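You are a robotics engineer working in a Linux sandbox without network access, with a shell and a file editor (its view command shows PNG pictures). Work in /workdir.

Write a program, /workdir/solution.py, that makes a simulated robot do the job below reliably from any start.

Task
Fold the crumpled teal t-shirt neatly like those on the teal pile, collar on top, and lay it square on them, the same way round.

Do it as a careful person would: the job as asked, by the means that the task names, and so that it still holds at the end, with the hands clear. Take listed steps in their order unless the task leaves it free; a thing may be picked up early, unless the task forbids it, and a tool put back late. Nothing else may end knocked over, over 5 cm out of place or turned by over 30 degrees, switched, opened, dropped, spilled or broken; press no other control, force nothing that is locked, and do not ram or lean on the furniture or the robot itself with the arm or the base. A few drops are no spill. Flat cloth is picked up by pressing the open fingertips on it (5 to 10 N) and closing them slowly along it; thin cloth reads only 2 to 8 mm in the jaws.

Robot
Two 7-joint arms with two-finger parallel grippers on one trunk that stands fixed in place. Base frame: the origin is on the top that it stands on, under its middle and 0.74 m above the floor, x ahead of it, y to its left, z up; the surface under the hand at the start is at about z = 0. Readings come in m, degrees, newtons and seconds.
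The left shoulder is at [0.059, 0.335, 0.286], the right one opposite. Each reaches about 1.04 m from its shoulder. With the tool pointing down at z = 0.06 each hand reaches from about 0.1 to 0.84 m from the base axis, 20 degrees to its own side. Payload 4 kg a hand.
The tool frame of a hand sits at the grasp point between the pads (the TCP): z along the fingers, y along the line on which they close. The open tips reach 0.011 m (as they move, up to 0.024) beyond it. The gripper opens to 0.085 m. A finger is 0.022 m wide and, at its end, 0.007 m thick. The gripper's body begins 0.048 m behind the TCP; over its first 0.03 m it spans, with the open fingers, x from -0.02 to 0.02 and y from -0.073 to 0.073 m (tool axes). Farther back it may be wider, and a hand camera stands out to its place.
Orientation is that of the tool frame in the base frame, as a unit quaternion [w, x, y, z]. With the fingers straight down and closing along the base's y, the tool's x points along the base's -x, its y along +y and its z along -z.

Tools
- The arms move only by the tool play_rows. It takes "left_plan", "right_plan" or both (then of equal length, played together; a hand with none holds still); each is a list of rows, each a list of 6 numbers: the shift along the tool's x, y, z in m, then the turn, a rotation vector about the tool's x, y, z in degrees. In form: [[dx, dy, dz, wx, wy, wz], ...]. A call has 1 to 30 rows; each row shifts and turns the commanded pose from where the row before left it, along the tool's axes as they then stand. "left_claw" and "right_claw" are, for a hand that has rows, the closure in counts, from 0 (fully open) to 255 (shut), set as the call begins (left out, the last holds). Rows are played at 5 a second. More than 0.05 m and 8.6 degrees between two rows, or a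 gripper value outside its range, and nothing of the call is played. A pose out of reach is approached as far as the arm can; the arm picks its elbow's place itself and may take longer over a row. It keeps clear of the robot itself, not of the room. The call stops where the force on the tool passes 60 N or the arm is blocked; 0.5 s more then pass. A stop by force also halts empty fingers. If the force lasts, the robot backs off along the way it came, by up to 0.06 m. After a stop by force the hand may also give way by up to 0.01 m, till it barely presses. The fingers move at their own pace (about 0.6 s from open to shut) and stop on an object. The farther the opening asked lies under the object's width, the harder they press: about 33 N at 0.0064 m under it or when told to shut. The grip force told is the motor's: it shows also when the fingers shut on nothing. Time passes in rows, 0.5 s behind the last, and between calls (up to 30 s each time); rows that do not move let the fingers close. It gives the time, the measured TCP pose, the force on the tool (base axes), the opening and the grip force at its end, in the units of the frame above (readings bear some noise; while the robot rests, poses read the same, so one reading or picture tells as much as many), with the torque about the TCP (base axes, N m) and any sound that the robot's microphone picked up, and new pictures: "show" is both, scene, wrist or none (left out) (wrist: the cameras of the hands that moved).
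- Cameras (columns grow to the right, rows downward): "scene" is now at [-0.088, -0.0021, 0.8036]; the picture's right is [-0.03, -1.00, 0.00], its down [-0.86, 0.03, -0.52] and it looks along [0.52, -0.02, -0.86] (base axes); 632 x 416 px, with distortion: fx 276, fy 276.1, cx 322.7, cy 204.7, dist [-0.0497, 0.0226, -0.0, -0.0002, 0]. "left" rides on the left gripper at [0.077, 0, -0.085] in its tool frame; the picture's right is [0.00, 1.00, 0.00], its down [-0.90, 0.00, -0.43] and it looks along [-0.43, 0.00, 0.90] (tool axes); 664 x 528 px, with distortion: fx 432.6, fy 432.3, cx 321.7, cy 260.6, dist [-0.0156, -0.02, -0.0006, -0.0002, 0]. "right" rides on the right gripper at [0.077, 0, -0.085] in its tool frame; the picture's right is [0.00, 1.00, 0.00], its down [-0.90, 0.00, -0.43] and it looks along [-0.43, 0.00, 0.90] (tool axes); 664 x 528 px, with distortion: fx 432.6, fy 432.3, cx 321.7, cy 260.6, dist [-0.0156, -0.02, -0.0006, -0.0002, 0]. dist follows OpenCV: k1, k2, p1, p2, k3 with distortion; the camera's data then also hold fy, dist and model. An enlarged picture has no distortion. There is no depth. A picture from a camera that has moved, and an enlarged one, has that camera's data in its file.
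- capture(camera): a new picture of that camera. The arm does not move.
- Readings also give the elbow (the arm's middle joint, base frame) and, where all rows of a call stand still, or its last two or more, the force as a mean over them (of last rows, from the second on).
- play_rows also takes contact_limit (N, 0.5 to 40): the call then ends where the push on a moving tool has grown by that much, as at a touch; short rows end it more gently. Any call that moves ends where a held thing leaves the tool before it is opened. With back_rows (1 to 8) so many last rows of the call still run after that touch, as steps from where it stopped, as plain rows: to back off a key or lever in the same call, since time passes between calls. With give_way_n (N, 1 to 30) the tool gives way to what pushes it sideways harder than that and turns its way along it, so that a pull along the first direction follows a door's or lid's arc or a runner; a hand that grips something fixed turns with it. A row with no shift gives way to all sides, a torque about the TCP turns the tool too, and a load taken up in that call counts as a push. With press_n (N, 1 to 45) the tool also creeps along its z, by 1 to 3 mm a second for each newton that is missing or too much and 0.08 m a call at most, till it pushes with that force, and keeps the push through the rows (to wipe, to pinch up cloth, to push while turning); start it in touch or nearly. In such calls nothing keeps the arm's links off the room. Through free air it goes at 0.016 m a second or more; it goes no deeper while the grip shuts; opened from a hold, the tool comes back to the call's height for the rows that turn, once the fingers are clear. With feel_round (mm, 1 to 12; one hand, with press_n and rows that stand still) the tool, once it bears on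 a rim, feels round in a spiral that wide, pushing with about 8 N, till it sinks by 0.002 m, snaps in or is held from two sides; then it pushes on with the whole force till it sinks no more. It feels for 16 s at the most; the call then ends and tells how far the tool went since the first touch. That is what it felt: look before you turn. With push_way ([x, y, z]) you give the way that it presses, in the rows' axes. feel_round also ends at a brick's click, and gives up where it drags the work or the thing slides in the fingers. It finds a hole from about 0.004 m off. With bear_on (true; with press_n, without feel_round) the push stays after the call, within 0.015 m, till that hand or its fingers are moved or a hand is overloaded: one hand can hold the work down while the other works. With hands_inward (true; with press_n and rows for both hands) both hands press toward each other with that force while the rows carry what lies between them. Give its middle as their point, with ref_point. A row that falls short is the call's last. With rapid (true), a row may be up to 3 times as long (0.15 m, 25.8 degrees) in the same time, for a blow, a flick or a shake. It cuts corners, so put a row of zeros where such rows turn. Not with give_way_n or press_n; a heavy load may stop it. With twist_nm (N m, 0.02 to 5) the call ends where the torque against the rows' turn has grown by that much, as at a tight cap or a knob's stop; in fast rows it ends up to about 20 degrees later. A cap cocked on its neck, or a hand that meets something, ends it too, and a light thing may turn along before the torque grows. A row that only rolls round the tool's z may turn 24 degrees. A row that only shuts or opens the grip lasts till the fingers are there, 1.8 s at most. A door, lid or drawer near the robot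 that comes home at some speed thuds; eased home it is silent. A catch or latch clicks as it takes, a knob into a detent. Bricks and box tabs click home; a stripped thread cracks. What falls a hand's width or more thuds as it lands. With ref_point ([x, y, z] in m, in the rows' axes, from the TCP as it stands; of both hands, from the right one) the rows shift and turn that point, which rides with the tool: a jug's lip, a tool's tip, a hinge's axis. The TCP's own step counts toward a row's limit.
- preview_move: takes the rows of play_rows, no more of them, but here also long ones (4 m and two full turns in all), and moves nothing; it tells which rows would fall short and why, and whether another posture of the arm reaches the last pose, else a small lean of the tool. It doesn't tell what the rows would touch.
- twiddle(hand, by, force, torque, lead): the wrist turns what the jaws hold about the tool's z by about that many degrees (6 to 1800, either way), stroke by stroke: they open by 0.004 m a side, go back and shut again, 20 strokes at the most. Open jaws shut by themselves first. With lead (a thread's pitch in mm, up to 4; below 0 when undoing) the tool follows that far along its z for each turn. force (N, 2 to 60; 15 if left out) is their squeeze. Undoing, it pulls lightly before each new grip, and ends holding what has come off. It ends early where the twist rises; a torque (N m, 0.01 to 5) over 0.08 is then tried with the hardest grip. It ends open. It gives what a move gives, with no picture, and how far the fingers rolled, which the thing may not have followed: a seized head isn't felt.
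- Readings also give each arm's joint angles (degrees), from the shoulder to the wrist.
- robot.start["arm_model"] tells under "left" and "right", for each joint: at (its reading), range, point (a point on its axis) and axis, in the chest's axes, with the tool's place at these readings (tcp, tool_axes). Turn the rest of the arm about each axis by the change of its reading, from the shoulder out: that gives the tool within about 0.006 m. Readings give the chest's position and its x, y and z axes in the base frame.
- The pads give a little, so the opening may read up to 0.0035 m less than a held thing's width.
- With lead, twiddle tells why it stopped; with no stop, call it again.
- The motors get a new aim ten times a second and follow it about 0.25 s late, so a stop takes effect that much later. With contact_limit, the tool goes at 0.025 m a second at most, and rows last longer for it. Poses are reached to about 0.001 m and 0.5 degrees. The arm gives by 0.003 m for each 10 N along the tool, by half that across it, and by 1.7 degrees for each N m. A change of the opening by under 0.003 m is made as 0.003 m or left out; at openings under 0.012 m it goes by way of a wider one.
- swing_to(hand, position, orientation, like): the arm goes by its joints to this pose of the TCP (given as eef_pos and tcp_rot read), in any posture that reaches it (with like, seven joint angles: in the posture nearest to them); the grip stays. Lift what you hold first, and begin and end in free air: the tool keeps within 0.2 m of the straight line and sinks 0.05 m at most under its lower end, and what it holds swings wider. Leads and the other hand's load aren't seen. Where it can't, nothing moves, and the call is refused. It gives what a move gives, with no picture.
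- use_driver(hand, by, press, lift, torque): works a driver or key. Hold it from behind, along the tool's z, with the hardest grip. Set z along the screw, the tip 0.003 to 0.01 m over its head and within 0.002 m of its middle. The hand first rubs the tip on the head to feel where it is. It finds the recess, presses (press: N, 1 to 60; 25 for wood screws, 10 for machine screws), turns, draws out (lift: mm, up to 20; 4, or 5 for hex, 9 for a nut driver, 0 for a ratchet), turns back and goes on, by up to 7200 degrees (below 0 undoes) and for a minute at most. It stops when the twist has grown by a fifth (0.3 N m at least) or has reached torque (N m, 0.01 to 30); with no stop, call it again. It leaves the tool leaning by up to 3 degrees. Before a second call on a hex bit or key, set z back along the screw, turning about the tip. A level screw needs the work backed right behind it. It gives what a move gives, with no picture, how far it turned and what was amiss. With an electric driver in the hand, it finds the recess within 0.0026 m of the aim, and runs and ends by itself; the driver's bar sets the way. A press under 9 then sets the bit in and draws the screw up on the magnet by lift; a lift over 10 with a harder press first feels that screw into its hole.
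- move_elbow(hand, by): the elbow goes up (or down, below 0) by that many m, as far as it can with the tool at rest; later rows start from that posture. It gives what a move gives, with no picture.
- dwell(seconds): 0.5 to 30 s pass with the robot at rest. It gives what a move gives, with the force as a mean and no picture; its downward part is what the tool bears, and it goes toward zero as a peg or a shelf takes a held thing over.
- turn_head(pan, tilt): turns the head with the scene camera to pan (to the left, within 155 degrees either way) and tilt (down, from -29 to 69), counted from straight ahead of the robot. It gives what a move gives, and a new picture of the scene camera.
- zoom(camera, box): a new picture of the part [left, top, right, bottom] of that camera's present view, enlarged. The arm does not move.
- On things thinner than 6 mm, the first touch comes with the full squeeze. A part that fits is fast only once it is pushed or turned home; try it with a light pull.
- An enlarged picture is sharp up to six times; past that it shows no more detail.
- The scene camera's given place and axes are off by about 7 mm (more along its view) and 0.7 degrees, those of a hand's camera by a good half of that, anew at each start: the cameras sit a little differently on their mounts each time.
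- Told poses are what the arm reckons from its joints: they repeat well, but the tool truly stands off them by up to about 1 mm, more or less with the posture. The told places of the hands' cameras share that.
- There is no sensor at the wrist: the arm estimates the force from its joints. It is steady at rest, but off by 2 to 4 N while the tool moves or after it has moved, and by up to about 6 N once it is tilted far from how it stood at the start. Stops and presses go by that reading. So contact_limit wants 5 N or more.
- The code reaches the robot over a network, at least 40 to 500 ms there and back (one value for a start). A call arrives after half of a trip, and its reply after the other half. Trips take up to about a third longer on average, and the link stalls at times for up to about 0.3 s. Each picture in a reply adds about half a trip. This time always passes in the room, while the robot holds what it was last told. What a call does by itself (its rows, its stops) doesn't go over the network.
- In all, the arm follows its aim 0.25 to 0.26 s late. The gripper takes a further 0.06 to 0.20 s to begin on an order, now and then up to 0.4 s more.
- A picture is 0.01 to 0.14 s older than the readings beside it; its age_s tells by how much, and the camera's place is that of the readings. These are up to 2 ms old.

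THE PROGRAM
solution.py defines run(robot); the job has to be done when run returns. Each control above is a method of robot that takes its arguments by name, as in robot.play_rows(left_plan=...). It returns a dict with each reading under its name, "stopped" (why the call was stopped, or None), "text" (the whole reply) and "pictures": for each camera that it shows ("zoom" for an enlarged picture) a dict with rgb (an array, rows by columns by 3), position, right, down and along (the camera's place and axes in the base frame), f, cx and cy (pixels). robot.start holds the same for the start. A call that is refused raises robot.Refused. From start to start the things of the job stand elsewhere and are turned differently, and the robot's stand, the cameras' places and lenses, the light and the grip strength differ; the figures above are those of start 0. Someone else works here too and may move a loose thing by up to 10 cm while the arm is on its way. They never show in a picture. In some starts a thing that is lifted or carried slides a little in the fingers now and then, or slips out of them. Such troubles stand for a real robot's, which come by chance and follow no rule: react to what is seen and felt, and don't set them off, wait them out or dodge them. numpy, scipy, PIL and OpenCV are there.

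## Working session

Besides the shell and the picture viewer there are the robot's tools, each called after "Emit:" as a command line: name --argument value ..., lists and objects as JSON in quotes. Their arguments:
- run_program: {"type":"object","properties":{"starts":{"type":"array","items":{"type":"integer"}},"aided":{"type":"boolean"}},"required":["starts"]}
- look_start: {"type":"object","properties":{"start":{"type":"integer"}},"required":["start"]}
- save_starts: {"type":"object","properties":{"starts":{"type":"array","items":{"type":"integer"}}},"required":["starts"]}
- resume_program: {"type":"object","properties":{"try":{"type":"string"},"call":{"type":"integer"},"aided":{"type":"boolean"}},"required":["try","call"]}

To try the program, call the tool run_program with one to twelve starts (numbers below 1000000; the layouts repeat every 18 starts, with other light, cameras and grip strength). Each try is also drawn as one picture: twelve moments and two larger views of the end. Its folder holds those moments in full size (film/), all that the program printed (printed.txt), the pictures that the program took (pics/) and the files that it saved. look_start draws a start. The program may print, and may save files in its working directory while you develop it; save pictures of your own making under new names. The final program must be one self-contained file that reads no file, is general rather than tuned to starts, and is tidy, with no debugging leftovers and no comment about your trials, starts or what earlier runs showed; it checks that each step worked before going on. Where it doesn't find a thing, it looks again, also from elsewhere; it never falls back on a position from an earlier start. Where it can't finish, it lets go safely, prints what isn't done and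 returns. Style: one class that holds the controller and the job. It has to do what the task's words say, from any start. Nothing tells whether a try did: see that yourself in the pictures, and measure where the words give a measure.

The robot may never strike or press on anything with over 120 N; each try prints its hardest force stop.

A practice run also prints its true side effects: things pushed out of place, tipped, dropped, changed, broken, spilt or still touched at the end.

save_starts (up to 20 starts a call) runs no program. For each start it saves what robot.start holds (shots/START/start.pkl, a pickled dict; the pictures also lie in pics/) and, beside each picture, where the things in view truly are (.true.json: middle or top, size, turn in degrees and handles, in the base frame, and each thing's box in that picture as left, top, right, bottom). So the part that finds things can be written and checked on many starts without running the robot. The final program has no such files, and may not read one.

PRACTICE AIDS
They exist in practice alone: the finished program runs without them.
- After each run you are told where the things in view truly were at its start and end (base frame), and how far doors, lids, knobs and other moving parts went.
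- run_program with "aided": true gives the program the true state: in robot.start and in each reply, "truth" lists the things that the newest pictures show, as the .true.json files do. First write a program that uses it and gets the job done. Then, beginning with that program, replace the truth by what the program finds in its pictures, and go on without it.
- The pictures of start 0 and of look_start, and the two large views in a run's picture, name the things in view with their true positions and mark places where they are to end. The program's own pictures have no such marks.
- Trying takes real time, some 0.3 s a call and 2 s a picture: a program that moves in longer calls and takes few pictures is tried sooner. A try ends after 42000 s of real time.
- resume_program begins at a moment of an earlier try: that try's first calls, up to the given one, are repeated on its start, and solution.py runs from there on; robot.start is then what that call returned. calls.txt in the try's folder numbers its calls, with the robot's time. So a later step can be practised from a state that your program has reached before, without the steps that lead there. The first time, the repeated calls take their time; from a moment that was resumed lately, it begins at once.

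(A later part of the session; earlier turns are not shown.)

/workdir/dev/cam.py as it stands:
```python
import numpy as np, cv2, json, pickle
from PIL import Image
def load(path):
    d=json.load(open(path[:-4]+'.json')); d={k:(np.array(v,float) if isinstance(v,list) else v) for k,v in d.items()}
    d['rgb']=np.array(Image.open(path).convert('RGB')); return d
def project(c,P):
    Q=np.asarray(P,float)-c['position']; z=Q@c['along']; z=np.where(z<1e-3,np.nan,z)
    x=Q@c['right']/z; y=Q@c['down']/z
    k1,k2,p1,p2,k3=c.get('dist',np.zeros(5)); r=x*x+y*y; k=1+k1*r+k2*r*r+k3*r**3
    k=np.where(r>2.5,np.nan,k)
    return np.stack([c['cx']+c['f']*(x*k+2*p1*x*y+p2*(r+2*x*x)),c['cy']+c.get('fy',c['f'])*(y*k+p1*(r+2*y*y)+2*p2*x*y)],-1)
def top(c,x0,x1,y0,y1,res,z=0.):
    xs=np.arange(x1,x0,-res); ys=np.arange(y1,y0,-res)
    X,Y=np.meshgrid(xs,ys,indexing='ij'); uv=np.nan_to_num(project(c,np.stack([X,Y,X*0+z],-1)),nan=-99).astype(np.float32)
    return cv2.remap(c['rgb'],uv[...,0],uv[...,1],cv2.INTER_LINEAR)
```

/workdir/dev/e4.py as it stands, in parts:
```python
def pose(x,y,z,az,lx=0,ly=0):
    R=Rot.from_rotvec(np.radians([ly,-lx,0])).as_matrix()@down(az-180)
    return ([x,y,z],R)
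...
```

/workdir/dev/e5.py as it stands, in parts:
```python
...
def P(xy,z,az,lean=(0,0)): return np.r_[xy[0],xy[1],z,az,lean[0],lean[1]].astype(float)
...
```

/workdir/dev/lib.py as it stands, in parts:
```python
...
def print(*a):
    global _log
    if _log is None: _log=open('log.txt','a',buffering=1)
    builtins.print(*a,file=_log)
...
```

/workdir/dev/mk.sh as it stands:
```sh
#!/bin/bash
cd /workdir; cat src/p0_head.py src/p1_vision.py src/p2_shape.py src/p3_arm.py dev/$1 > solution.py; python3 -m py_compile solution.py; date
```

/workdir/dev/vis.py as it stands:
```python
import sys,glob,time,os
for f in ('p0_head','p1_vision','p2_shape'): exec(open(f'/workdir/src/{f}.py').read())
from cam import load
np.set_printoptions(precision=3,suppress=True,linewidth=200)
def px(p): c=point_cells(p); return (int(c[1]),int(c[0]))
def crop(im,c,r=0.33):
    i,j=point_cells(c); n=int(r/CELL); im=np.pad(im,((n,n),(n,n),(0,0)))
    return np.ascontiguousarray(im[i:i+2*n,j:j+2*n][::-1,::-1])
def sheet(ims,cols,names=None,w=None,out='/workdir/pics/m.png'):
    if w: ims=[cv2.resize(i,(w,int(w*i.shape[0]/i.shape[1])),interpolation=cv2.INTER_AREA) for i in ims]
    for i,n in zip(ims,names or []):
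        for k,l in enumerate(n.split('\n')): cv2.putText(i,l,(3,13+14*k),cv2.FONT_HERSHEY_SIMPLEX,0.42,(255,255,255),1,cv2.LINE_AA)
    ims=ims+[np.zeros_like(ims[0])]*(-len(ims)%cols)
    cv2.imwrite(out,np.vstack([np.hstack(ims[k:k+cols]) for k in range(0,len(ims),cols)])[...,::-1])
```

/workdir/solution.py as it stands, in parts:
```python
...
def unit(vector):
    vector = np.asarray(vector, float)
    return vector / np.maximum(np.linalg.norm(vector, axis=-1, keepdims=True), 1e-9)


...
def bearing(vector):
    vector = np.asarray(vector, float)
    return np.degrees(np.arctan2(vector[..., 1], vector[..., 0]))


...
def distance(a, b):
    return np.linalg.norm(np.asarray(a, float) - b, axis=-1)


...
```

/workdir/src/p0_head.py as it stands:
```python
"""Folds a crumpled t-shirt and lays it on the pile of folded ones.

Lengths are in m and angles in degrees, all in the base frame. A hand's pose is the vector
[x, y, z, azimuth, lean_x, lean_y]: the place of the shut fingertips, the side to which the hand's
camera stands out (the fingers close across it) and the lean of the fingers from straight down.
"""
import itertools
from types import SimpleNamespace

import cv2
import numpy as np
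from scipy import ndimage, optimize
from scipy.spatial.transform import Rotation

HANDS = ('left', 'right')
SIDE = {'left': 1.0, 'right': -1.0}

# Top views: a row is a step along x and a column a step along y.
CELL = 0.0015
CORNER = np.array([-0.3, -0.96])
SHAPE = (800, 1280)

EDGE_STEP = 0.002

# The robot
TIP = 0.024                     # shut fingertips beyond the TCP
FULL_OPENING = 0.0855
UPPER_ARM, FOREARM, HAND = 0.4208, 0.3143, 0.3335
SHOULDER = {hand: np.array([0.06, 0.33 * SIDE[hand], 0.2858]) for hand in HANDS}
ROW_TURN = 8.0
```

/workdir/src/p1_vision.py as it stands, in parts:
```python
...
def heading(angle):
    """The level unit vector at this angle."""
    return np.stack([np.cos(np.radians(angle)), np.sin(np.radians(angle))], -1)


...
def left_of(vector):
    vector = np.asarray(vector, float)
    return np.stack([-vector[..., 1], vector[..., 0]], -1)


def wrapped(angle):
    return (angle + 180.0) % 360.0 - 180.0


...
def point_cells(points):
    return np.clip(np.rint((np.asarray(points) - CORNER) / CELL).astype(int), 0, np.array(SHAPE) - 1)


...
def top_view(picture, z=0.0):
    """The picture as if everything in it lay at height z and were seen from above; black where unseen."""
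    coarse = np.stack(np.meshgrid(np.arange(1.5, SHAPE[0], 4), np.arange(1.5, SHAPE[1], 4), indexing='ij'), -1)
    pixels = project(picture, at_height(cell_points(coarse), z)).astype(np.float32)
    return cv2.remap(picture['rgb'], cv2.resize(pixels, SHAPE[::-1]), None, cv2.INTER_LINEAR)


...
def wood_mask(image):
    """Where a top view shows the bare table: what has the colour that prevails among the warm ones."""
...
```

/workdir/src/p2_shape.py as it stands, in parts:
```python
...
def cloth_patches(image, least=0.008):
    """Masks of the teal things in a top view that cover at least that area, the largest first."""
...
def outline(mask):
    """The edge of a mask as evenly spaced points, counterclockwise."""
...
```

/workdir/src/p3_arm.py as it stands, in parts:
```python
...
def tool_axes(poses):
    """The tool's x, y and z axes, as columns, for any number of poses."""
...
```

```bash
cd /workdir/src && cat >> p0_head.py <<'E'
# Balls (x, y, z, radius) that enclose a hand, in its tool axes from the fingertips, and the fixed parts.
HAND_BALLS = np.array([[0, 0, -0.022, 0.02], [0, 0.032, -0.07, 0.03], [0, -0.032, -0.07, 0.03],
                       [0, 0, -0.115, 0.044], [0, 0, -0.17, 0.047], [0, 0, -0.25, 0.047], [0, 0, -HAND, 0.052],
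                       [0.086, 0, -0.115, 0.034], [0.056, 0.028, -0.185, 0.026], [0.056, -0.028, -0.185, 0.026]])
TRUNK_BALLS = np.array([[0.06, y, z, radius] for y in (0.33, -0.33)
                        for z, radius in ((0.03, 0.05), (0.09, 0.05), (0.15, 0.05), (0.22, 0.055), (0.286, 0.065))]
                       + [[0, 0, 0.04, 0.048], [0.03, 0, 0.115, 0.036], [-0.09, 0, 0.8, 0.08]]
                       + [[-0.02 - 0.08 * z, 0, z, 0.042] for z in np.arange(0.14, 0.75, 0.08)])

E
cat >> p3_arm.py <<'E'

def posture(hand, poses):
    """The balls round an arm at these poses, and its leeway (m) to its limits, the trunk and the table."""
    poses = np.asarray(poses, float)
    axes, shoulder = tool_axes(poses), SHOULDER[hand]
    centres = poses[..., None, :3] + HAND_BALLS[:, :3] @ np.swapaxes(axes, -1, -2)
    wrist = poses[..., :3] - HAND * axes[..., 2]
    reach, way = distance(wrist, shoulder), unit(wrist - shoulder)
    span = np.clip(reach, 0.15, 0.73)[..., None]
    foot = (UPPER_ARM ** 2 - FOREARM ** 2 + span ** 2) / (2 * span)
    elbow = shoulder + foot * way + np.sqrt(UPPER_ARM ** 2 - foot ** 2) * unit([0, 0, 1] - way * way[..., 2:])
    bend = np.degrees(np.arccos(np.clip((unit(wrist - elbow) * axes[..., 2]).sum(-1), -1, 1)))
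    twist = poses[..., 3] - bearing(way)
    forearm = [wrist + share * (elbow - wrist) for share in (0.25, 0.5, 0.75, 1.0)]
    centres = np.concatenate([centres, np.stack(forearm, -2)], -2)
    radii = np.r_[HAND_BALLS[:, 3], 0.05, 0.05, 0.055, 0.065]
    limits = [0.72 - reach, reach - 0.25, 0.002 * (112 - bend), 0.002 * (168 - abs(twist)),
              gap((centres, radii), (TRUNK_BALLS[:, :3], TRUNK_BALLS[:, 3])),
              (centres[..., 3:, 2] - radii[3:]).min(-1), 0.5 * (elbow[..., 0] + 0.16), 0.5 * (0.62 - abs(elbow[..., 1]))]
    upper_arm = np.stack([shoulder + share * (elbow - shoulder) for share in (0.25, 0.5, 0.75)], -2)
    return (np.concatenate([centres, upper_arm], -2), np.r_[radii, 0.055, 0.055, 0.055]), np.min(limits, 0)


def gap(first, second):
    """The least free distance between two sets of balls."""
    (a, a_radii), (b, b_radii) = first, second
    squares = (a * a).sum(-1)[..., :, None] + (b * b).sum(-1)[..., None, :] - 2 * a @ np.swapaxes(b, -1, -2)
    return (np.sqrt(np.maximum(squares, 0)) - a_radii[:, None] - b_radii).min((-1, -2))

E
cd /workdir/dev && cat > mock.py <<'E'
import numpy as np, pickle, glob, sys, os
from scipy.spatial.transform import Rotation as Rot
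from cam import load
class Mock:
    Refused=type('Refused',(Exception,),{})
    def __init__(s,ns,start,script):
        s.ns=ns; s.start=pickle.load(open(f'/workdir/shots/{start}/start.pkl','rb')); s.script=script; s.t=0; s.st=dict(s.start); s.truth=None
        s.P={};s.az={}
        for h in ('left','right'):
            R=Rot.from_quat(np.roll(s.start[h+'_tcp_rot'],-1)).as_matrix(); s.P[h]=(np.array(s.start[h+'_eef_pos']),R)
            fa=ns['bearing'](np.array(s.start[h+'_eef_pos'])-s.start[h+'_elbow'])
            s.az[h]=ns['read_pose'](s.start,h,fa-ns['SIDE'][h]*s.start[h+'_joint angles'][6])[3]
        s.calls=0
    def reply(s,pics=(),stopped=None):
        r=dict(s.st); r.update(t=round(s.t,1),stopped=stopped,text='',pictures={c:s.script.picture(s,c) for c in pics})
        for h,(p,R) in s.P.items():
            r[h+'_eef_pos']=p.tolist(); r[h+'_tcp_rot']=np.roll(Rot.from_matrix(R).as_quat(),1).tolist()
        if s.truth: r['truth']=s.truth
        return r
    def poses(s):
        out={}
        for h,(p,R) in s.P.items():
            out[h]=s.ns['read_pose']({h+'_eef_pos':p,h+'_tcp_rot':np.roll(Rot.from_matrix(R).as_quat(),1)},h,s.az[h]); s.az[h]=out[h][3]
        return out
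    def play_rows(s,left_plan=None,right_plan=None,left_claw=None,right_claw=None,show=None,contact_limit=None,**k):
        s.calls+=1
        pl={h:p for h,p in (('left',left_plan),('right',right_plan)) if p is not None}
        n=len(next(iter(pl.values()))); assert 1<=n<=30 and all(len(p)==n for p in pl.values())
        for h,c in (('left',left_claw),('right',right_claw)):
            if c is not None: assert h in pl and 0<=c<=255 and isinstance(c,int); s.st[h+'_opening']=max(0.0036,0.0855*(1-c/255))
        worst={};stopped=None
        for i in range(n):
            for h in pl:
                r=np.array(pl[h][i]); assert np.isfinite(r).all() and np.linalg.norm(r[:3])<=0.05 and np.linalg.norm(r[3:])<=8.6,(r,)
                p,R=s.P[h]; s.P[h]=(p+R@r[:3],R@Rot.from_rotvec(r[3:],degrees=True).as_matrix())
            Q=s.poses(); B={h:s.ns['posture'](h,Q[h]) for h in Q}
            for key,v in [(h,B[h][1]) for h in pl]+[('gap',s.ns['gap'](B['left'][0],B['right'][0]))]:
                if v<worst.get(key,(0.0,))[0]: worst[key]=(round(float(v),3),Q['left'].round(2).tolist(),Q['right'].round(2).tolist())
            s.t+=0.2
            if contact_limit and i==n//2: stopped='stopped by contact'; break
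        s.t+=0.7
        if worst: print('   WARN call',s.calls,worst)
        return s.reply({'wrist':list(pl),'scene':['scene'],'both':['scene',*pl]}.get(show,()),stopped)
    def turn_head(s,pan,tilt): s.t+=1; return s.reply(['scene'])
    def zoom(s,camera,box): return s.reply(['zoom'])
    def capture(s,camera): return s.reply([camera])
E
cat > m5.py <<'E'
from mock import *
R='/workdir/runs/'
def T(c,n,C): return [dict(name='teal t-shirt',own_corners=[[*q,0] for q in c],neck=[*n,0],centre=[*C,0])]
class S:
    def __init__(s,flip):
        s.z=[(R+'005_start0/pics/006_zoom.png',T([[0.344,0.029],[0.37,-0.033],[0.387,-0.071],[0.305,0.101]],[0.346,-0.094],[0.361,0.02]))]*2+[
         (R+'004_start0/pics/008_zoom.png',T([[0.353,0.014],[0.446,0.131],[0.25,0.122],[0.327,-0.239]],[0.32,-0.06],[0.326,-0.057])),
         (R+'004_start36/pics/023_zoom.png',T([[0.353,0.014],[0.446,0.131],[0.2,0.08],[0.48,-0.2]],[0.32,-0.06],[0.326,-0.057])),
         (R+'004_start0/pics/022_zoom.png',T([[0.236,-0.226],[0.214,0.085]][::flip]+[[0.486,0.2],[0.484,-0.234]],[0.499,-0.029],[0.413,-0.053]))]+[
         (R+'004_start0/pics/037_zoom.png',T([[0.546,-0.158],[0.554,0.134],[0.213,0.164],[0.21,-0.197]],[0.185,0.026],[0.342,0.005]))]*9
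        s.flip=flip; s.k=0; s.w={h:[load(f) for f in sorted(glob.glob(R+f'005_start0/pics/00[235]_{h}.png'))] for h in('left','right')}; s.n={'left':0,'right':0}
    def picture(s,m,c):
        if c=='zoom':
            f,t=s.z[s.k]; s.k+=1; p=load(f)
            if s.flip==1 and s.k>5:
                p['position']=p['position']*[-1,-1,1]+[0.66,0,0]
                for a in('right','down','along'): p[a]=p[a]*[-1,-1,1]
                t=T([[0.66-x,-y] for x,y,_ in t[0]['own_corners']],[0.475,0],[0.32,0])
            m.truth=t; return p
        if c=='scene': return load(R+'005_start0/pics/001_scene.png')
        s.n[c]+=1; return s.w[c][(s.n[c]-1)%3]
for k in range(12):
    d=f'/tmp/m_start{18*k}'; os.makedirs(d,exist_ok=True); os.chdir(d); open('log.txt','w')
    ns={}; exec(open('/workdir/solution.py').read(),ns); m=Mock(ns,0,S(1 if k%2 else -1)); ns['run'](m); print('done',m.t,m.calls)
E
./mk.sh e5.py; python3 m5.py 2>&1 | cut -c1-330 | head -90
```

```text
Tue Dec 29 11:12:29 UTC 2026
{'hem': ('across', 0.032, 0.014, 0), 'side': ('u', 0, 0.7), 'tipat': 0, 'up': ('v', 0), 'carry': ('v', 0.06, 0.012, 45)}
   WARN call 24 {'right': (-0.021, [0.23, 0.07, -0.0, 93.97, 0.0, -0.0], [0.25, -0.21, -0.0, -86.03, 0.0, 0.0])}
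   WARN call 25 {'right': (-0.021, [0.23, 0.07, -0.0, 93.97, 0.0, -0.0], [0.25, -0.21, -0.0, -86.03, 0.0, 0.0])}
   WARN call 26 {'right': (-0.01, [0.23, 0.07, 0.03, 93.97, 0.0, -0.0], [0.25, -0.21, 0.03, -86.03, 0.0, 0.0]), 'left': (-0.003, [0.09, 0.14, 0.45, 90.0, 0.0, -0.0], [0.1, -0.14, 0.45, -90.0, 0.0, 0.0])}
   WARN call 27 {'left': (-0.002, [0.09, 0.15, 0.45, 90.0, 0.0, -0.0], [0.1, -0.15, 0.45, -90.0, 0.0, 0.0]), 'right': (-0.002, [0.09, 0.15, 0.45, 90.0, 0.0, -0.0], [0.1, -0.15, 0.45, -90.0, 0.0, 0.0])}
   WARN call 51 {'left': (-0.026, [0.38, 0.0, 0.5, -92.19, 0.0, -0.0], [0.36, -0.36, 0.33, -92.19, 0.0, 0.0])}
   WARN call 52 {'left': (-0.025, [0.17, 0.44, 0.5, 91.0, -8.0, -5.0], [0.36, -0.36, 0.33, -92.19, 0.0, 0.0])}
   WARN call 53 {'left': (-0.019, [0.17, 0.44, 0.48, 91.0, -9.75, -5.75], [0.36, -0.36, 0.33, -92.19, 0.0, 0.0])}
done 144.40000000000023 56
{'hem': ('inward', 0.035, 0.018, 35), 'side': ('u', 35, 0.7), 'tipat': 0, 'up': ('v', 0), 'carry': ('v', 0.045, 0.008, 20)}
   WARN call 24 {'right': (-0.016, [0.24, 0.07, -0.0, 48.97, 0.0, -0.0], [0.26, -0.21, -0.0, -41.03, 0.0, 0.0])}
   WARN call 25 {'right': (-0.016, [0.24, 0.07, -0.0, 48.97, 0.0, -0.0], [0.26, -0.21, -0.0, -41.03, 0.0, 0.0])}
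   WARN call 26 {'right': (-0.006, [0.24, 0.07, 0.03, 48.97, 0.0, -0.0], [0.26, -0.21, 0.03, -41.03, 0.0, 0.0])}
   WARN call 33 {'left': (-0.048, [0.11, -0.05, 0.01, -2.28, -1.39, -34.97], [0.41, -0.03, 0.01, -2.28, -1.39, -34.97])}
   WARN call 34 {'left': (-0.048, [0.11, -0.05, 0.01, -2.28, -1.39, -34.97], [0.41, -0.03, 0.01, -2.28, -1.39, -34.97])}
   WARN call 35 {'left': (-0.064, [0.11, -0.03, 0.05, -2.28, -1.39, -34.97], [0.41, -0.01, 0.05, -2.28, -1.39, -34.97])}
   WARN call 39 {'right': (-0.062, [0.4, -0.01, 0.01, -2.28, 1.39, 34.97], [0.12, 0.04, 0.01, -2.28, 1.39, 34.97])}
   WARN call 40 {'right': (-0.062, [0.4, -0.01, 0.01, -2.28, 1.39, 34.97], [0.12, 0.04, 0.01, -2.28, 1.39, 34.97])}
   WARN call 41 {'right': (-0.078, [0.4, -0.03, 0.05, -2.28, 1.39, 34.97], [0.11, 0.02, 0.05, -2.28, 1.39, 34.97])}
   WARN call 43 {'left': (-0.046, [0.11, 0.07, -0.0, 87.72, 0.0, -12.0], [0.11, -0.06, -0.0, -92.28, 0.0, 12.0]), 'right': (-0.043, [0.11, 0.07, -0.0, 87.72, 0.0, -12.0], [0.11, -0.06, -0.0, -92.28, 0.0, 12.0])}
   WARN call 44 {'left': (-0.046, [0.11, 0.07, -0.0, 87.72, 0.0, -12.0], [0.11, -0.06, -0.0, -92.28, 0.0, 12.0]), 'right': (-0.043, [0.11, 0.07, -0.0, 87.72, 0.0, -12.0], [0.11, -0.06, -0.0, -92.28, 0.0, 12.0])}
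   WARN call 45 {'left': (-0.04, [0.12, 0.07, 0.02, 87.72, 0.0, -12.0], [0.12, -0.06, 0.02, -92.28, 0.0, 12.0]), 'right': (-0.037, [0.12, 0.07, 0.02, 87.72, 0.0, -12.0], [0.12, -0.06, 0.02, -92.28, 0.0, 12.0])}
   WARN call 49 {'left': (-0.018, [0.11, 0.0, 0.04, 87.72, 0.0, -0.0], [0.36, -0.36, 0.33, -92.28, 0.0, 0.0])}
   WARN call 50 {'left': (-0.002, [0.11, 0.0, -0.0, 87.72, 0.0, -0.0], [0.36, -0.36, 0.33, -92.28, 0.0, 0.0])}
   WARN call 51 {'left': (-0.013, [0.28, -0.0, 0.5, 87.72, 0.0, -0.0], [0.36, -0.36, 0.33, -92.28, 0.0, 0.0])}
   WARN call 52 {'left': (-0.025, [0.17, 0.44, 0.5, 91.0, -8.0, -5.0], [0.36, -0.36, 0.33, -92.28, 0.0, 0.0])}
   WARN call 53 {'left': (-0.019, [0.17, 0.44, 0.48, 91.0, -9.75, -5.75], [0.36, -0.36, 0.33, -92.28, 0.0, 0.0])}
done 139.4000000000005 56
{'hem': ('along', 0.035, 0.018, 35), 'side': ('v', 0, 0.7), 'tipat': 0, 'up': ('v', 0), 'carry': ('u', 0.06, 0.02, 45)}
   WARN call 24 {'right': (-0.016, [0.24, 0.07, -0.0, 3.97, 0.0, -0.0], [0.26, -0.21, -0.0, 3.97, 0.0, 0.0])}
   WARN call 25 {'right': (-0.016, [0.24, 0.07, -0.0, 3.97, 0.0, -0.0], [0.26, -0.21, -0.0, 3.97, 0.0, 0.0])}
   WARN call 26 {'right': (-0.006, [0.24, 0.07, 0.03, 3.97, 0.0, -0.0], [0.26, -0.21, 0.03, 3.97, 0.0, 0.0])}
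   WARN call 52 {'left': (-0.024, [0.37, 0.0, 0.5, -182.19, 0.0, -0.0], [0.36, -0.36, 0.33, -92.19, 0.0, 0.0])}
   WARN call 53 {'left': (-0.025, [0.17, 0.44, 0.5, 1.0, -8.0, -5.0], [0.36, -0.36, 0.33, -92.19, 0.0, 0.0])}
   WARN call 54 {'left': (-0.019, [0.17, 0.44, 0.48, 1.0, -9.75, -5.75], [0.36, -0.36, 0.33, -92.19, 0.0, 0.0])}
done 145.5000000000002 57
{'hem': ('across', 0.032, 0.014, 35), 'side': ('u', 0, 0.7), 'tipat': 0, 'up': ('v', 35), 'carry': ('v', 0.075, 0.02, 60)}
   WARN call 24 {'right': (-0.021, [0.23, 0.07, -0.0, 93.97, 0.0, -0.0], [0.25, -0.21, -0.0, -86.03, 0.0, 0.0])}
   WARN call 25 {'right': (-0.021, [0.23, 0.07, -0.0, 93.97, 0.0, -0.0], [0.25, -0.21, -0.0, -86.03, 0.0, 0.0])}
   WARN call 26 {'right': (-0.01, [0.23, 0.07, 0.03, 93.97, 0.0, -0.0], [0.25, -0.21, 0.03, -86.03, 0.0, 0.0])}
   WARN call 43 {'left': (-0.046, [0.11, 0.07, -0.0, 87.72, 0.0, -12.0], [0.11, -0.06, -0.0, -92.28, 0.0, 12.0]), 'right': (-0.043, [0.11, 0.07, -0.0, 87.72, 0.0, -12.0], [0.11, -0.06, -0.0, -92.28, 0.0, 12.0])}
   WARN call 44 {'left': (-0.046, [0.11, 0.07, -0.0, 87.72, 0.0, -12.0], [0.11, -0.06, -0.0, -92.28, 0.0, 12.0]), 'right': (-0.043, [0.11, 0.07, -0.0, 87.72, 0.0, -12.0], [0.11, -0.06, -0.0, -92.28, 0.0, 12.0])}
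   WARN call 45 {'left': (-0.04, [0.12, 0.07, 0.02, 87.72, 0.0, -12.0], [0.12, -0.06, 0.02, -92.28, 0.0, 12.0]), 'right': (-0.037, [0.12, 0.07, 0.02, 87.72, 0.0, -12.0], [0.12, -0.06, 0.02, -92.28, 0.0, 12.0])}
   WARN call 49 {'left': (-0.006, [0.12, 0.0, 0.04, 87.72, 0.0, -0.0], [0.36, -0.36, 0.33, -92.28, 0.0, 0.0])}
   WARN call 51 {'left': (-0.014, [0.29, -0.0, 0.5, 87.72, 0.0, -0.0], [0.36, -0.36, 0.33, -92.28, 0.0, 0.0])}
   WARN call 52 {'left': (-0.025, [0.17, 0.44, 0.5, 91.0, -8.0, -5.0], [0.36, -0.36, 0.33, -92.28, 0.0, 0.0])}
   WARN call 53 {'left': (-0.019, [0.17, 0.44, 0.48, 91.0, -9.75, -5.75], [0.36, -0.36, 0.33, -92.28, 0.0, 0.0])}
   WARN call 54 {'left': (-0.005, [0.42, 0.44, 0.06, 91.0, -59.99, -1.05], [0.36, -0.36, 0.33, -92.28, 0.0, 0.0])}
   WARN call 55 {'left': (-0.023, [0.45, 0.45, 0.08, 91.0, -59.99, -1.05], [0.36, -0.36, 0.33, -92.28, 0.0, 0.0])}
done 140.80000000000044 56
{'hem': ('across', 0.032, 0.014, 0), 'side': ('u', 35, 0.7), 'tipat': 0, 'up': ('v', 35), 'carry': ('v', 0.045, 0.008, 20)}
   WARN call 24 {'right': (-0.021, [0.23, 0.07, -0.0, 93.97, 0.0, -0.0], [0.25, -0.21, -0.0, -86.03, 0.0, 0.0])}
   WARN call 25 {'right': (-0.021, [0.23, 0.07, -0.0, 93.97, 0.0, -0.0], [0.25, -0.21, -0.0, -86.03, 0.0, 0.0])}
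   WARN call 26 {'right': (-0.01, [0.23, 0.07, 0.03, 93.97, 0.0, -0.0], [0.25, -0.21, 0.03, -86.03, 0.0, 0.0]), 'left': (-0.003, [0.09, 0.14, 0.45, 90.0, 0.0, -0.0], [0.1, -0.14, 0.45, -90.0, 0.0, 0.0])}
   WARN call 27 {'left': (-0.002, [0.09, 0.15, 0.45, 90.0, 0.0, -0.0], [0.1, -0.15, 0.45, -90.0, 0.0, 0.0]), 'right': (-0.002, [0.09, 0.15, 0.45, 90.0, 0.0, -0.0], [0.1, -0.15, 0.45, -90.0, 0.0, 0.0])}
   WARN call 33 {'right': (-0.001, [0.55, 0.06, 0.01, -2.19, 1.34, 34.97], [0.25, 0.03, 0.01, -2.19, 1.34, 34.97])}
   WARN call 34 {'right': (-0.001, [0.55, 0.06, 0.01, -2.19, 1.34, 34.97], [0.25, 0.03, 0.01, -2.19, 1.34, 34.97])}
   WARN call 35 {'right': (-0.012, [0.55, 0.04, 0.05, -2.19, 1.34, 34.97], [0.25, 0.01, 0.05, -2.19, 1.34, 34.97])}
   WARN call 39 {'left': (-0.004, [0.26, 0.01, 0.01, -2.19, -1.34, -34.97], [0.54, -0.04, 0.01, -2.19, -1.34, -34.97])}
   WARN call 40 {'left': (-0.004, [0.26, 0.01, 0.01, -2.19, -1.34, -34.97], [0.54, -0.04, 0.01, -2.19, -1.34, -34.97])}
   WARN call 41 {'left': (-0.01, [0.26, 0.03, 0.05, -2.19, -1.34, -34.97], [0.55, -0.02, 0.05, -2.19, -1.34, -34.97])}
   WARN call 45 {'left': (-0.067, [0.24, 0.08, 0.02, 87.81, 34.97, -13.34], [0.24, -0.06, 0.02, -92.19, 34.97, 10.66]), 'right': (-0.036, [0.24, 0.08, 0.02, 87.81, 34.97, -13.34], [0.24, -0.06, 0.02, -92.19, 34.97, 10.66]), 'gap': (-0.057, [0.24, 0.08, 0.02, 87.81, 34.97, -13.34], [0.24, -0.06, 0.02, -92.19, 34.97, 10.66])}
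   WARN call 46 {'left': (-0.067, [0.24, 0.08, 0.02, 87.81, 34.97, -13.34], [0.24, -0.06, 0.02, -92.19, 34.97, 10.66]), 'right': (-0.036, [0.24, 0.08, 0.02, 87.81, 34.97, -13.34], [0.24, -0.06, 0.02, -92.19, 34.97, 10.66]), 'gap': (-0.057, [0.24, 0.08, 0.02, 87.81, 34.97, -13.34], [0.24, -0.06, 0.02, -92.19, 34.97, 10.66])}
   WARN call 47 {'left': (-0.07, [0.22, 0.08, 0.05, 87.81, 34.97, -13.34], [0.22, -0.06, 0.05, -92.19, 34.97, 10.66]), 'right': (-0.047, [0.22, 0.08, 0.05, 87.81, 34.97, -13.34], [0.22, -0.06, 0.05, -92.19, 34.97, 10.66])}
   WARN call 51 {'left': (-0.027, [0.38, 0.0, 0.5, -92.19, 0.0, -0.0], [0.36, -0.36, 0.33, -92.19, 0.0, 0.0])}
   WARN call 52 {'left': (-0.025, [0.17, 0.44, 0.5, 91.0, -8.0, -5.0], [0.36, -0.36, 0.33, -92.19, 0.0, 0.0])}
   WARN call 53 {'left': (-0.019, [0.17, 0.44, 0.48, 91.0, -9.75, -5.75], [0.36, -0.36, 0.33, -92.19, 0.0, 0.0])}
done 144.8000000000002 56
{'hem': ('inward', 0.035, 0.018, 35), 'side': ('v', 0, 0.7), 'tipat': 0, 'up': ('v', 35), 'carry': ('u', 0.06, 0.02, 45)}
   WARN call 24 {'right': (-0.016, [0.24, 0.07, -0.0, 48.97, 0.0, -0.0], [0.26, -0.21, -0.0, -41.03, 0.0, 0.0])}
   WARN call 25 {'right': (-0.016, [0.24, 0.07, -0.0, 48.97, 0.0, -0.0], [0.26, -0.21, -0.0, -41.03, 0.0, 0.0])}
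   WARN call 26 {'right': (-0.006, [0.24, 0.07, 0.03, 48.97, 0.0, -0.0], [0.26, -0.21, 0.03, -41.03, 0.0, 0.0])}
   WARN call 43 {'left': (-0.046, [0.11, 0.07, -0.0, 87.72, 0.0, -12.0], [0.11, -0.06, -0.0, -92.28, 0.0, 12.0]), 'right': (-0.043, [0.11, 0.07, -0.0, 87.72, 0.0, -12.0], [0.11, -0.06, -0.0, -92.28, 0.0, 12.0])}
   WARN call 44 {'left': (-0.046, [0.11, 0.07, -0.0, 87.72, 0.0, -12.0], [0.11, -0.06, -0.0, -92.28, 0.0, 12.0]), 'right': (-0.043, [0.11, 0.07, -0.0, 87.72, 0.0, -12.0], [0.11, -0.06, -0.0, -92.28, 0.0, 12.0])}
   WARN call 45 {'left': (-0.04, [0.12, 0.07, 0.02, 87.72, 0.0, -12.0], [0.12, -0.06, 0.02, -92.28, 0.0, 12.0]), 'right': (-0.037, [0.12, 0.07, 0.02, 87.72, 0.0, -12.0], [0.12, -0.06, 0.02, -92.28, 0.0, 12.0])}
   WARN call 51 {'left': (-0.014, [0.29, -0.0, 0.5, -2.28, 0.0, -0.0], [0.36, -0.36, 0.33, -92.28, 0.0, 0.0])}
   WARN call 52 {'left': (-0.025, [0.17, 0.44, 0.5, 1.0, -8.0, -5.0], [0.36, -0.36, 0.33, -92.28, 0.0, 0.0])}
   WARN call 53 {'left': (-0.019, [0.17, 0.44, 0.48, 1.0, -9.75, -5.75], [0.36, -0.36, 0.33, -92.28, 0.0, 0.0])}
done 142.2000000000004 56
{'hem': ('along', 0.035, 0.018, 35), 'side': ('u', 0, 0.7), 'tipat': 1, 'up': ('u', 0), 'carry': ('v', 0.075, 0.02, 60)}
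   WARN call 24 {'right': (-0.016, [0.24, 0.07, -0.0, 3.97, 0.0, -0.0], [0.26, -0.21, -0.0, 3.97, 0.0, 0.0])}
   WARN call 25 {'right': (-0.016, [0.24, 0.07, -0.0, 3.97, 0.0, -0.0], [0.26, -0.21, -0.0, 3.97, 0.0, 0.0])}
   WARN call 26 {'right': (-0.006, [0.24, 0.07, 0.03, 3.97, 0.0, -0.0], [0.26, -0.21, 0.03, 3.97, 0.0, 0.0])}
   WARN call 31 {'gap': (-0.007, [0.55, 0.13, 0.07, -2.19, 0.0, -0.0], [0.23, 0.19, 0.07, -2.19, 0.0, 0.0])}
   WARN call 51 {'left': (-0.024, [0.37, 0.0, 0.5, -92.19, 0.0, -0.0], [0.36, -0.36, 0.33, -2.19, 0.0, 0.0])}
   WARN call 52 {'left': (-0.025, [0.17, 0.44, 0.5, 91.0, -8.0, -5.0], [0.36, -0.36, 0.33, -2.19, 0.0, 0.0])}
   WARN call 53 {'left': (-0.019, [0.17, 0.44, 0.48, 91.0, -9.75, -5.75], [0.36, -0.36, 0.33, -2.19, 0.0, 0.0])}
   WARN call 54 {'left': (-0.005, [0.42, 0.44, 0.06, 91.0, -59.99, -1.05], [0.36, -0.36, 0.33, -2.19, 0.0, 0.0])}
   WARN call 55 {'left': (-0.023, [0.45, 0.45, 0.08, 91.0, -59.99, -1.05], [0.36, -0.36, 0.33, -2.19, 0.0, 0.0])}
done 140.20000000000047 56
```

```bash
cd /workdir/src && python3 - <<'E'
s=open('p3_arm.py').read()
s=s[:s.index('def posture')]
s+='''def gap(first, second):
    """The least free distance between two sets of balls."""
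    (a, a_radii), (b, b_radii) = first, second
    squares = (a * a).sum(-1)[..., :, None] + (b * b).sum(-1)[..., None, :] - 2 * a @ np.swapaxes(b, -1, -2)
    return (np.sqrt(np.maximum(squares, 0)) - a_radii[:, None] - b_radii).min((-1, -2))


def posture(hand, poses):
    """The balls round an arm at these poses, and its margins (m) to its limits, the trunk and the table."""
    poses = np.asarray(poses, float)
    axes, shoulder = tool_axes(poses), SHOULDER[hand]
    wrist = poses[..., :3] - HAND * axes[..., 2]
    reach, way = distance(wrist, shoulder), unit(wrist - shoulder)
    span = np.clip(reach, 0.15, 0.73)[..., None]
    foot = (UPPER_ARM ** 2 - FOREARM ** 2 + span ** 2) / (2 * span)
    elbow = shoulder + foot * way + np.sqrt(UPPER_ARM ** 2 - foot ** 2) * unit([0, 0, 1] - way * way[..., 2:])
    bend = np.degrees(np.arccos(np.clip((unit(wrist - elbow) * axes[..., 2]).sum(-1), -1, 1)))
    links = [wrist + share * (elbow - wrist) for share in (0.25, 0.5, 0.75, 1.0)]
    links += [elbow + share * (shoulder - elbow) for share in (0.25, 0.5, 0.75)]
    centres = np.concatenate([poses[..., None, :3] + HAND_BALLS[:, :3] @ np.swapaxes(axes, -1, -2), np.stack(links, -2)], -2)
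    radii = np.r_[HAND_BALLS[:, 3], 0.05, 0.05, 0.055, 0.065, 0.055, 0.055, 0.055]
    margins = [0.722 - reach, reach - 0.245, 0.002 * (114 - bend), 0.002 * (170 - abs(poses[..., 3] - bearing(way))),
               gap((centres[..., :-3, :], radii[:-3]), (TRUNK_BALLS[:, :3], TRUNK_BALLS[:, 3])),
               (centres[..., 3:, 2] - radii[3:]).min(-1), 0.5 * (elbow[..., 0] + 0.18), 0.5 * (0.64 - abs(elbow[..., 1]))]
    return (centres, radii), np.stack(margins, -1)


def hardship(margins):
    return 4 * (np.maximum(1 - margins / COMFORT, 0) ** 2).sum(-1)


def eased(wanted, give):
    """Turns and leans the wanted poses of both hands as far as reach and clearance ask for.

    wanted and give hold an array for each hand. give tells, for each pose, the degrees of azimuth, of lean toward
    the camera's side and of lean across it that cost one point. Returns the poses, their cost and their least margin.
    """
    def varied(hand, change):
        azimuth = wanted[hand][..., 3:4] + change[..., :1]
        side = heading(azimuth[..., 0])
        lean = wanted[hand][..., 4:] + change[..., 1:2] * side + change[..., 2:] * left_of(side)
        return np.concatenate([np.broadcast_to(wanted[hand][..., :3], change.shape), azimuth, lean], -1)

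    changes = {hand: np.zeros(give[hand].shape) for hand in HANDS}
    poses = dict(wanted)
    steps = np.vstack([np.zeros(3), np.eye(3), -np.eye(3)]).reshape((7,) + (1,) * (give['left'].ndim - 1) + (3,))
    for size in (12, 12, 12, 8, 6, 3, 3):
        for hand, other in (HANDS, HANDS[::-1]):
            tried = changes[hand] + size * steps
            balls, margins = posture(hand, varied(hand, tried))
            apart = gap(balls, posture(other, poses[other])[0])[..., None]
            cost = hardship(margins) + hardship(apart) + ((tried / give[hand]) ** 2).sum(-1)
            changes[hand] = np.take_along_axis(tried, cost.argmin(0)[None, ..., None], 0)[0]
            poses[hand] = varied(hand, changes[hand])
    (left, left_margins), (right, right_margins) = (posture(hand, poses[hand]) for hand in HANDS)
    margins = np.concatenate([left_margins, right_margins, gap(left, right)[..., None]], -1)
    cost = hardship(margins) + sum(((changes[hand] / give[hand]) ** 2).sum(-1) for hand in HANDS)
    return poses, cost, margins.min(-1)


def plans(choices, give, resting, regrip=False):
    """Feasible plans for these choices, the easiest first.

    A choice is (tracks by hand, extra cost); a hand without a track stays at its resting pose.
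    With regrip a hand may take its track with the camera on either side.
    """
    options = []
    for number, (tracks, extra) in enumerate(choices):
        sides = []
        for hand, track in tracks.items():
            twist = track[:, 3] - bearing(track[:, :2] - SHOULDER[hand][:2])
            turns = sorted(np.arange(-720, 721, 180), key=lambda turn: abs(twist + turn).max())[:2] if regrip else [0]
            sides.append([track + [0, 0, 0, turn, 0, 0] for turn in turns])
        options += [(number, dict(zip(tracks, picked)), extra) for picked in itertools.product(*sides)]
    give = np.asarray(give, float)
    wanted = {hand: np.array([tracks.get(hand, np.tile(resting[hand], (len(give), 1))) for _, tracks, _ in options]) for hand in HANDS}
    gives = {hand: np.array([give if hand in tracks else np.full_like(give, RIGID) for _, tracks, _ in options]) for hand in HANDS}
    poses, cost, margin = eased(wanted, gives)
    found = []
    for k, (number, tracks, extra) in enumerate(options):
        turning = sum(abs(poses[hand][k, 0, 3] - resting[hand][3]) + abs(poses[hand][k, -1, 3]) for hand in tracks)
        if margin[k].min() > -0.004:
            found.append(SimpleNamespace(tracks={hand: poses[hand][k] for hand in tracks}, choice=number,
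                                         cost=cost[k].mean() + 0.3 * cost[k].max() + extra + turning / 900))
    return sorted(found, key=lambda plan: plan.cost)


def awkwardness(hand, poses):
    """A quick guess at how hard it is for a hand to bring its fingertips to these places."""
    points, z = poses[..., :2], poses[..., 2]
    radius = distance(points, SHOULDER[hand][:2])
    excess = [(0.3 - 0.4 * z - radius) / 0.06, (radius - 0.7 + 0.1 * z) / 0.05, (0.14 - distance(points, [0.01, 0])) / 0.03,
              (0.17 - distance(points, SHOULDER[hand][:2] * [1, -1])) / 0.03, (0.05 - points[..., 0]) / 0.05]
    return (np.maximum(excess, 0) ** 2).sum(0)


# ---------------------------------------------------------------- tracks
# A track is the row of poses that one hand goes through. Most are laid out in a frame of the cloth, whose first
# axis runs from the held edge toward the cloth that trails it (from hem to collar), and then placed on the table.

def placed(tracks, origin, angle):
    """Tracks carried from a frame at this origin and angle into the base frame; broadcasts over frames."""
    tracks, along = np.asarray(tracks, float), heading(angle)

    def turned(vectors):
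        return vectors[..., :1] * along + vectors[..., 1:] * left_of(along)

    azimuth = tracks[..., 3:4] + np.asarray(angle)[..., None]
    parts = [origin + turned(tracks[..., :2]), tracks[..., 2:3] + 0 * azimuth, azimuth, turned(tracks[..., 4:])]
    return np.concatenate(parts, -1)


def withdrawn(track):
    """The track with two more poses, which take the opened fingers out of the cloth and above it."""
    back = np.array(track[-1], float)
    back[:3] += [0, 0, 0.005] - 0.035 * tool_axes(back)[:, 2]
    return np.vstack([track, back, back * [1, 1, 1, 1, 0.4, 0.4] + [0, 0, 0.07, 0, 0, 0]])


def lay_track(depth, offset, lean):
    """Lays hanging cloth down by drawing it over the table, to the frame's origin."""
    way = [(depth + 0.02, depth + 0.035, 0), (depth, depth, 0), (depth - 0.12, depth - 0.08, 0),
           (depth / 2 - 0.03, depth / 2, 0.3), (0.06, 0.08, 0.8), (0, 0.012, 1)]
    return withdrawn([[along, offset, z, 0, share * lean, 0] for along, z, share in way])


def fold_track(start, end, closing, lean, rise, low):
    """Carries the cloth at start over the fold line that lies halfway to end."""
    start, end = np.asarray(start, float), np.asarray(end, float)
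    back, height = unit(start - end), rise * distance(start, end) / 2
    way = [(0, 0, 0), (0.05, 0.2, 0), (0.25, 0.72, 0.1), (0.5, 1, 0.4), (0.75, 0.7, 0.8), (0.95, 0.2, 1), (1, 0, 1)]
    return withdrawn([[*(start + share * (end - start)), low + up * height, closing + 90, *(leaning * lean * back)]
                      for share, up, leaning in way])


def swing_tracks(start, end, heights):
    """Tracks that carry the line between the hands from the poses start to the places end, turning them with it."""
    lines = [poses['left'][:2] - poses['right'][:2] for poses in (start, end)]
    middles = [(poses['left'][:2] + poses['right'][:2]) / 2 for poses in (start, end)]
    turn, share = wrapped(bearing(lines[1]) - bearing(lines[0])), np.linspace(0, 1, len(heights))[:, None]
    spans = np.linalg.norm(lines, axis=1)
    line = heading(bearing(lines[0]) + turn * share[:, 0]) * (spans[0] + share * (spans[1] - spans[0]))
    middle = middles[0] + share * (middles[1] - middles[0])
    return {hand: np.hstack([middle + SIDE[hand] * line / 2, np.c_[heights], start[hand][3] + turn * share, 0 * line])
            for hand in HANDS}


def orbit(hand, start, end, count):
    """Poses from start to end, both left out, that go round the hand's shoulder."""
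    ends = np.array([start, end], float)
    arms = ends[:, :2] - SHOULDER[hand][:2]
    ends[:, 0], ends[:, 1] = np.linalg.norm(arms, axis=1), bearing(arms)
    poses = np.linspace(*ends, count + 2)[1:-1]
    poses[:, :2] = SHOULDER[hand][:2] + np.maximum(poses[:, :1], 0.24) * heading(poses[:, 1])
    return poses

'''
open('p3_arm.py','w').write(s)
h=open('p0_head.py').read()
h+='''COMFORT = 0.025                 # the margin below which a pose begins to cost

# How readily a pose gives way: degrees of azimuth, of lean toward the camera's side and of lean across it.
RIGID = 0.01
PINCHING = (18.0, 18.0, 2.0)
CARRYING = (35.0, 30.0, 30.0)
LANDING = (25.0, 20.0, 20.0)
PARK = {hand: np.array([0.37, 0.35 * SIDE[hand], 0.33, 0, 0, 0]) for hand in HANDS}

# The t-shirt, spread out
SHIRT_LENGTH = 0.435
HEM_WIDTH = 0.31
SLEEVE_TIP = np.array([0.315, 0.25])    # from the hem toward the collar, and from the middle to the side
LAYER = 0.0009

'''
open('p0_head.py','w').write(h)
E
cat >> p2_shape.py <<'E'

def squared_up(shape, angle):
    """A frame for a shape whose long sides run at roughly this angle.

    Its origin is the middle of the near end (the hem or the fold); edge is the outline in that frame.
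    """
    ways = bearing(np.roll(shape.edge, -10, 0) - np.roll(shape.edge, 10, 0))
    for spread in (30, 12, 8):
        off = wrapped(2 * (ways - angle)) / 2
        sides = [off[(abs(off) < spread) & (np.sign(heading(ways) @ heading(angle)) == sign)] for sign in (1, -1)]
        angle += np.mean([np.median(side) for side in sides if len(side) > 10] or [0])
    axes = np.array([heading(angle), left_of(heading(angle))])
    edge = shape.edge @ axes.T
    near = np.percentile(edge[:, 0], 8)
    band = edge[(edge[:, 0] > near + 0.04) & (edge[:, 0] < near + 0.14), 1]
    sides = [np.median(band[sign * (band - band.mean()) > 0]) for sign in (1, -1)]
    middle, width = np.mean(sides), sides[0] - sides[1]
    near = np.median(edge[(abs(edge[:, 1] - middle) < 0.4 * width) & (edge[:, 0] < near + 0.06), 0])
    edge = edge - [near, middle]
    return SimpleNamespace(origin=np.array([near, middle]) @ axes, angle=angle, edge=edge, width=width,
                           length=edge[:, 0].max(), shape=shape)


def box_round(edge):
    """The centre, length, width and lengthwise angle of the smallest rectangle round an outline."""
    points = cv2.boxPoints(cv2.minAreaRect(edge.astype(np.float32))).astype(float)
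    short, long = sorted([points[1] - points[0], points[2] - points[1]], key=np.linalg.norm)
    return points.mean(0), np.linalg.norm(long), np.linalg.norm(short), bearing(long)


def crossing(rays):
    """The point that lies closest to these (origin, point) rays."""
    across = [np.eye(3) - np.outer(unit(point - origin), unit(point - origin)) for origin, point in rays]
    return np.linalg.lstsq(np.vstack(across), np.concatenate([m @ ray[0] for m, ray in zip(across, rays)]), rcond=None)[0]


def filled(points):
    """A mask of the convex area round these points."""
    mask = np.zeros(SHAPE, np.uint8)
    cv2.fillConvexPoly(mask, cv2.convexHull(point_cells(points)[:, ::-1].astype(np.int32)), 1)
    return mask > 0

E
cd /workdir/dev; cat > t_wood.py <<'E'
from vis import *
fs=[f'../shots/{s}/pics/000_scene.png' for s in range(18)]+[f'../runs/005_start{s}/pics/{n}_scene.png' for s,n in((0,'005'),(2,'005'),(13,'005'),(15,'005'),(4,'001'))]+['../runs/004_start0/pics/036_scene.png']
ims=[]
for f in fs:
    im=top_view(load(f)); w=wood_mask(im); d=im.copy(); d[w]=(0.6*d[w]+[0,0,100]).astype(np.uint8)
    for m in cloth_patches(im,0.002): d[m]=(0.5*d[m]+[120,120,0]).astype(np.uint8)
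    ims.append(np.ascontiguousarray(d[::-1,::-1]))
sheet(ims,4,[f[3:] for f in fs],480)
E
python3 t_wood.py
```

```text
Traceback (most recent call last):
  File "/workdir/dev/t_wood.py", line 5, in <module>
    im=top_view(load(f)); w=wood_mask(im); d=im.copy(); d[w]=(0.6*d[w]+[0,0,100]).astype(np.uint8)
                ~~~~^^^
  File "/workdir/dev/cam.py", line 4, in load
    d=json.load(open(path[:-4]+'.json')); d={k:(np.array(v,float) if isinstance(v,list) else v) for k,v in d.items()}
                ~~~~^^^^^^^^^^^^^^^^^^^
FileNotFoundError: [Errno 2] No such file or directory: '../runs/005_start2/pics/005_scene.json'
```

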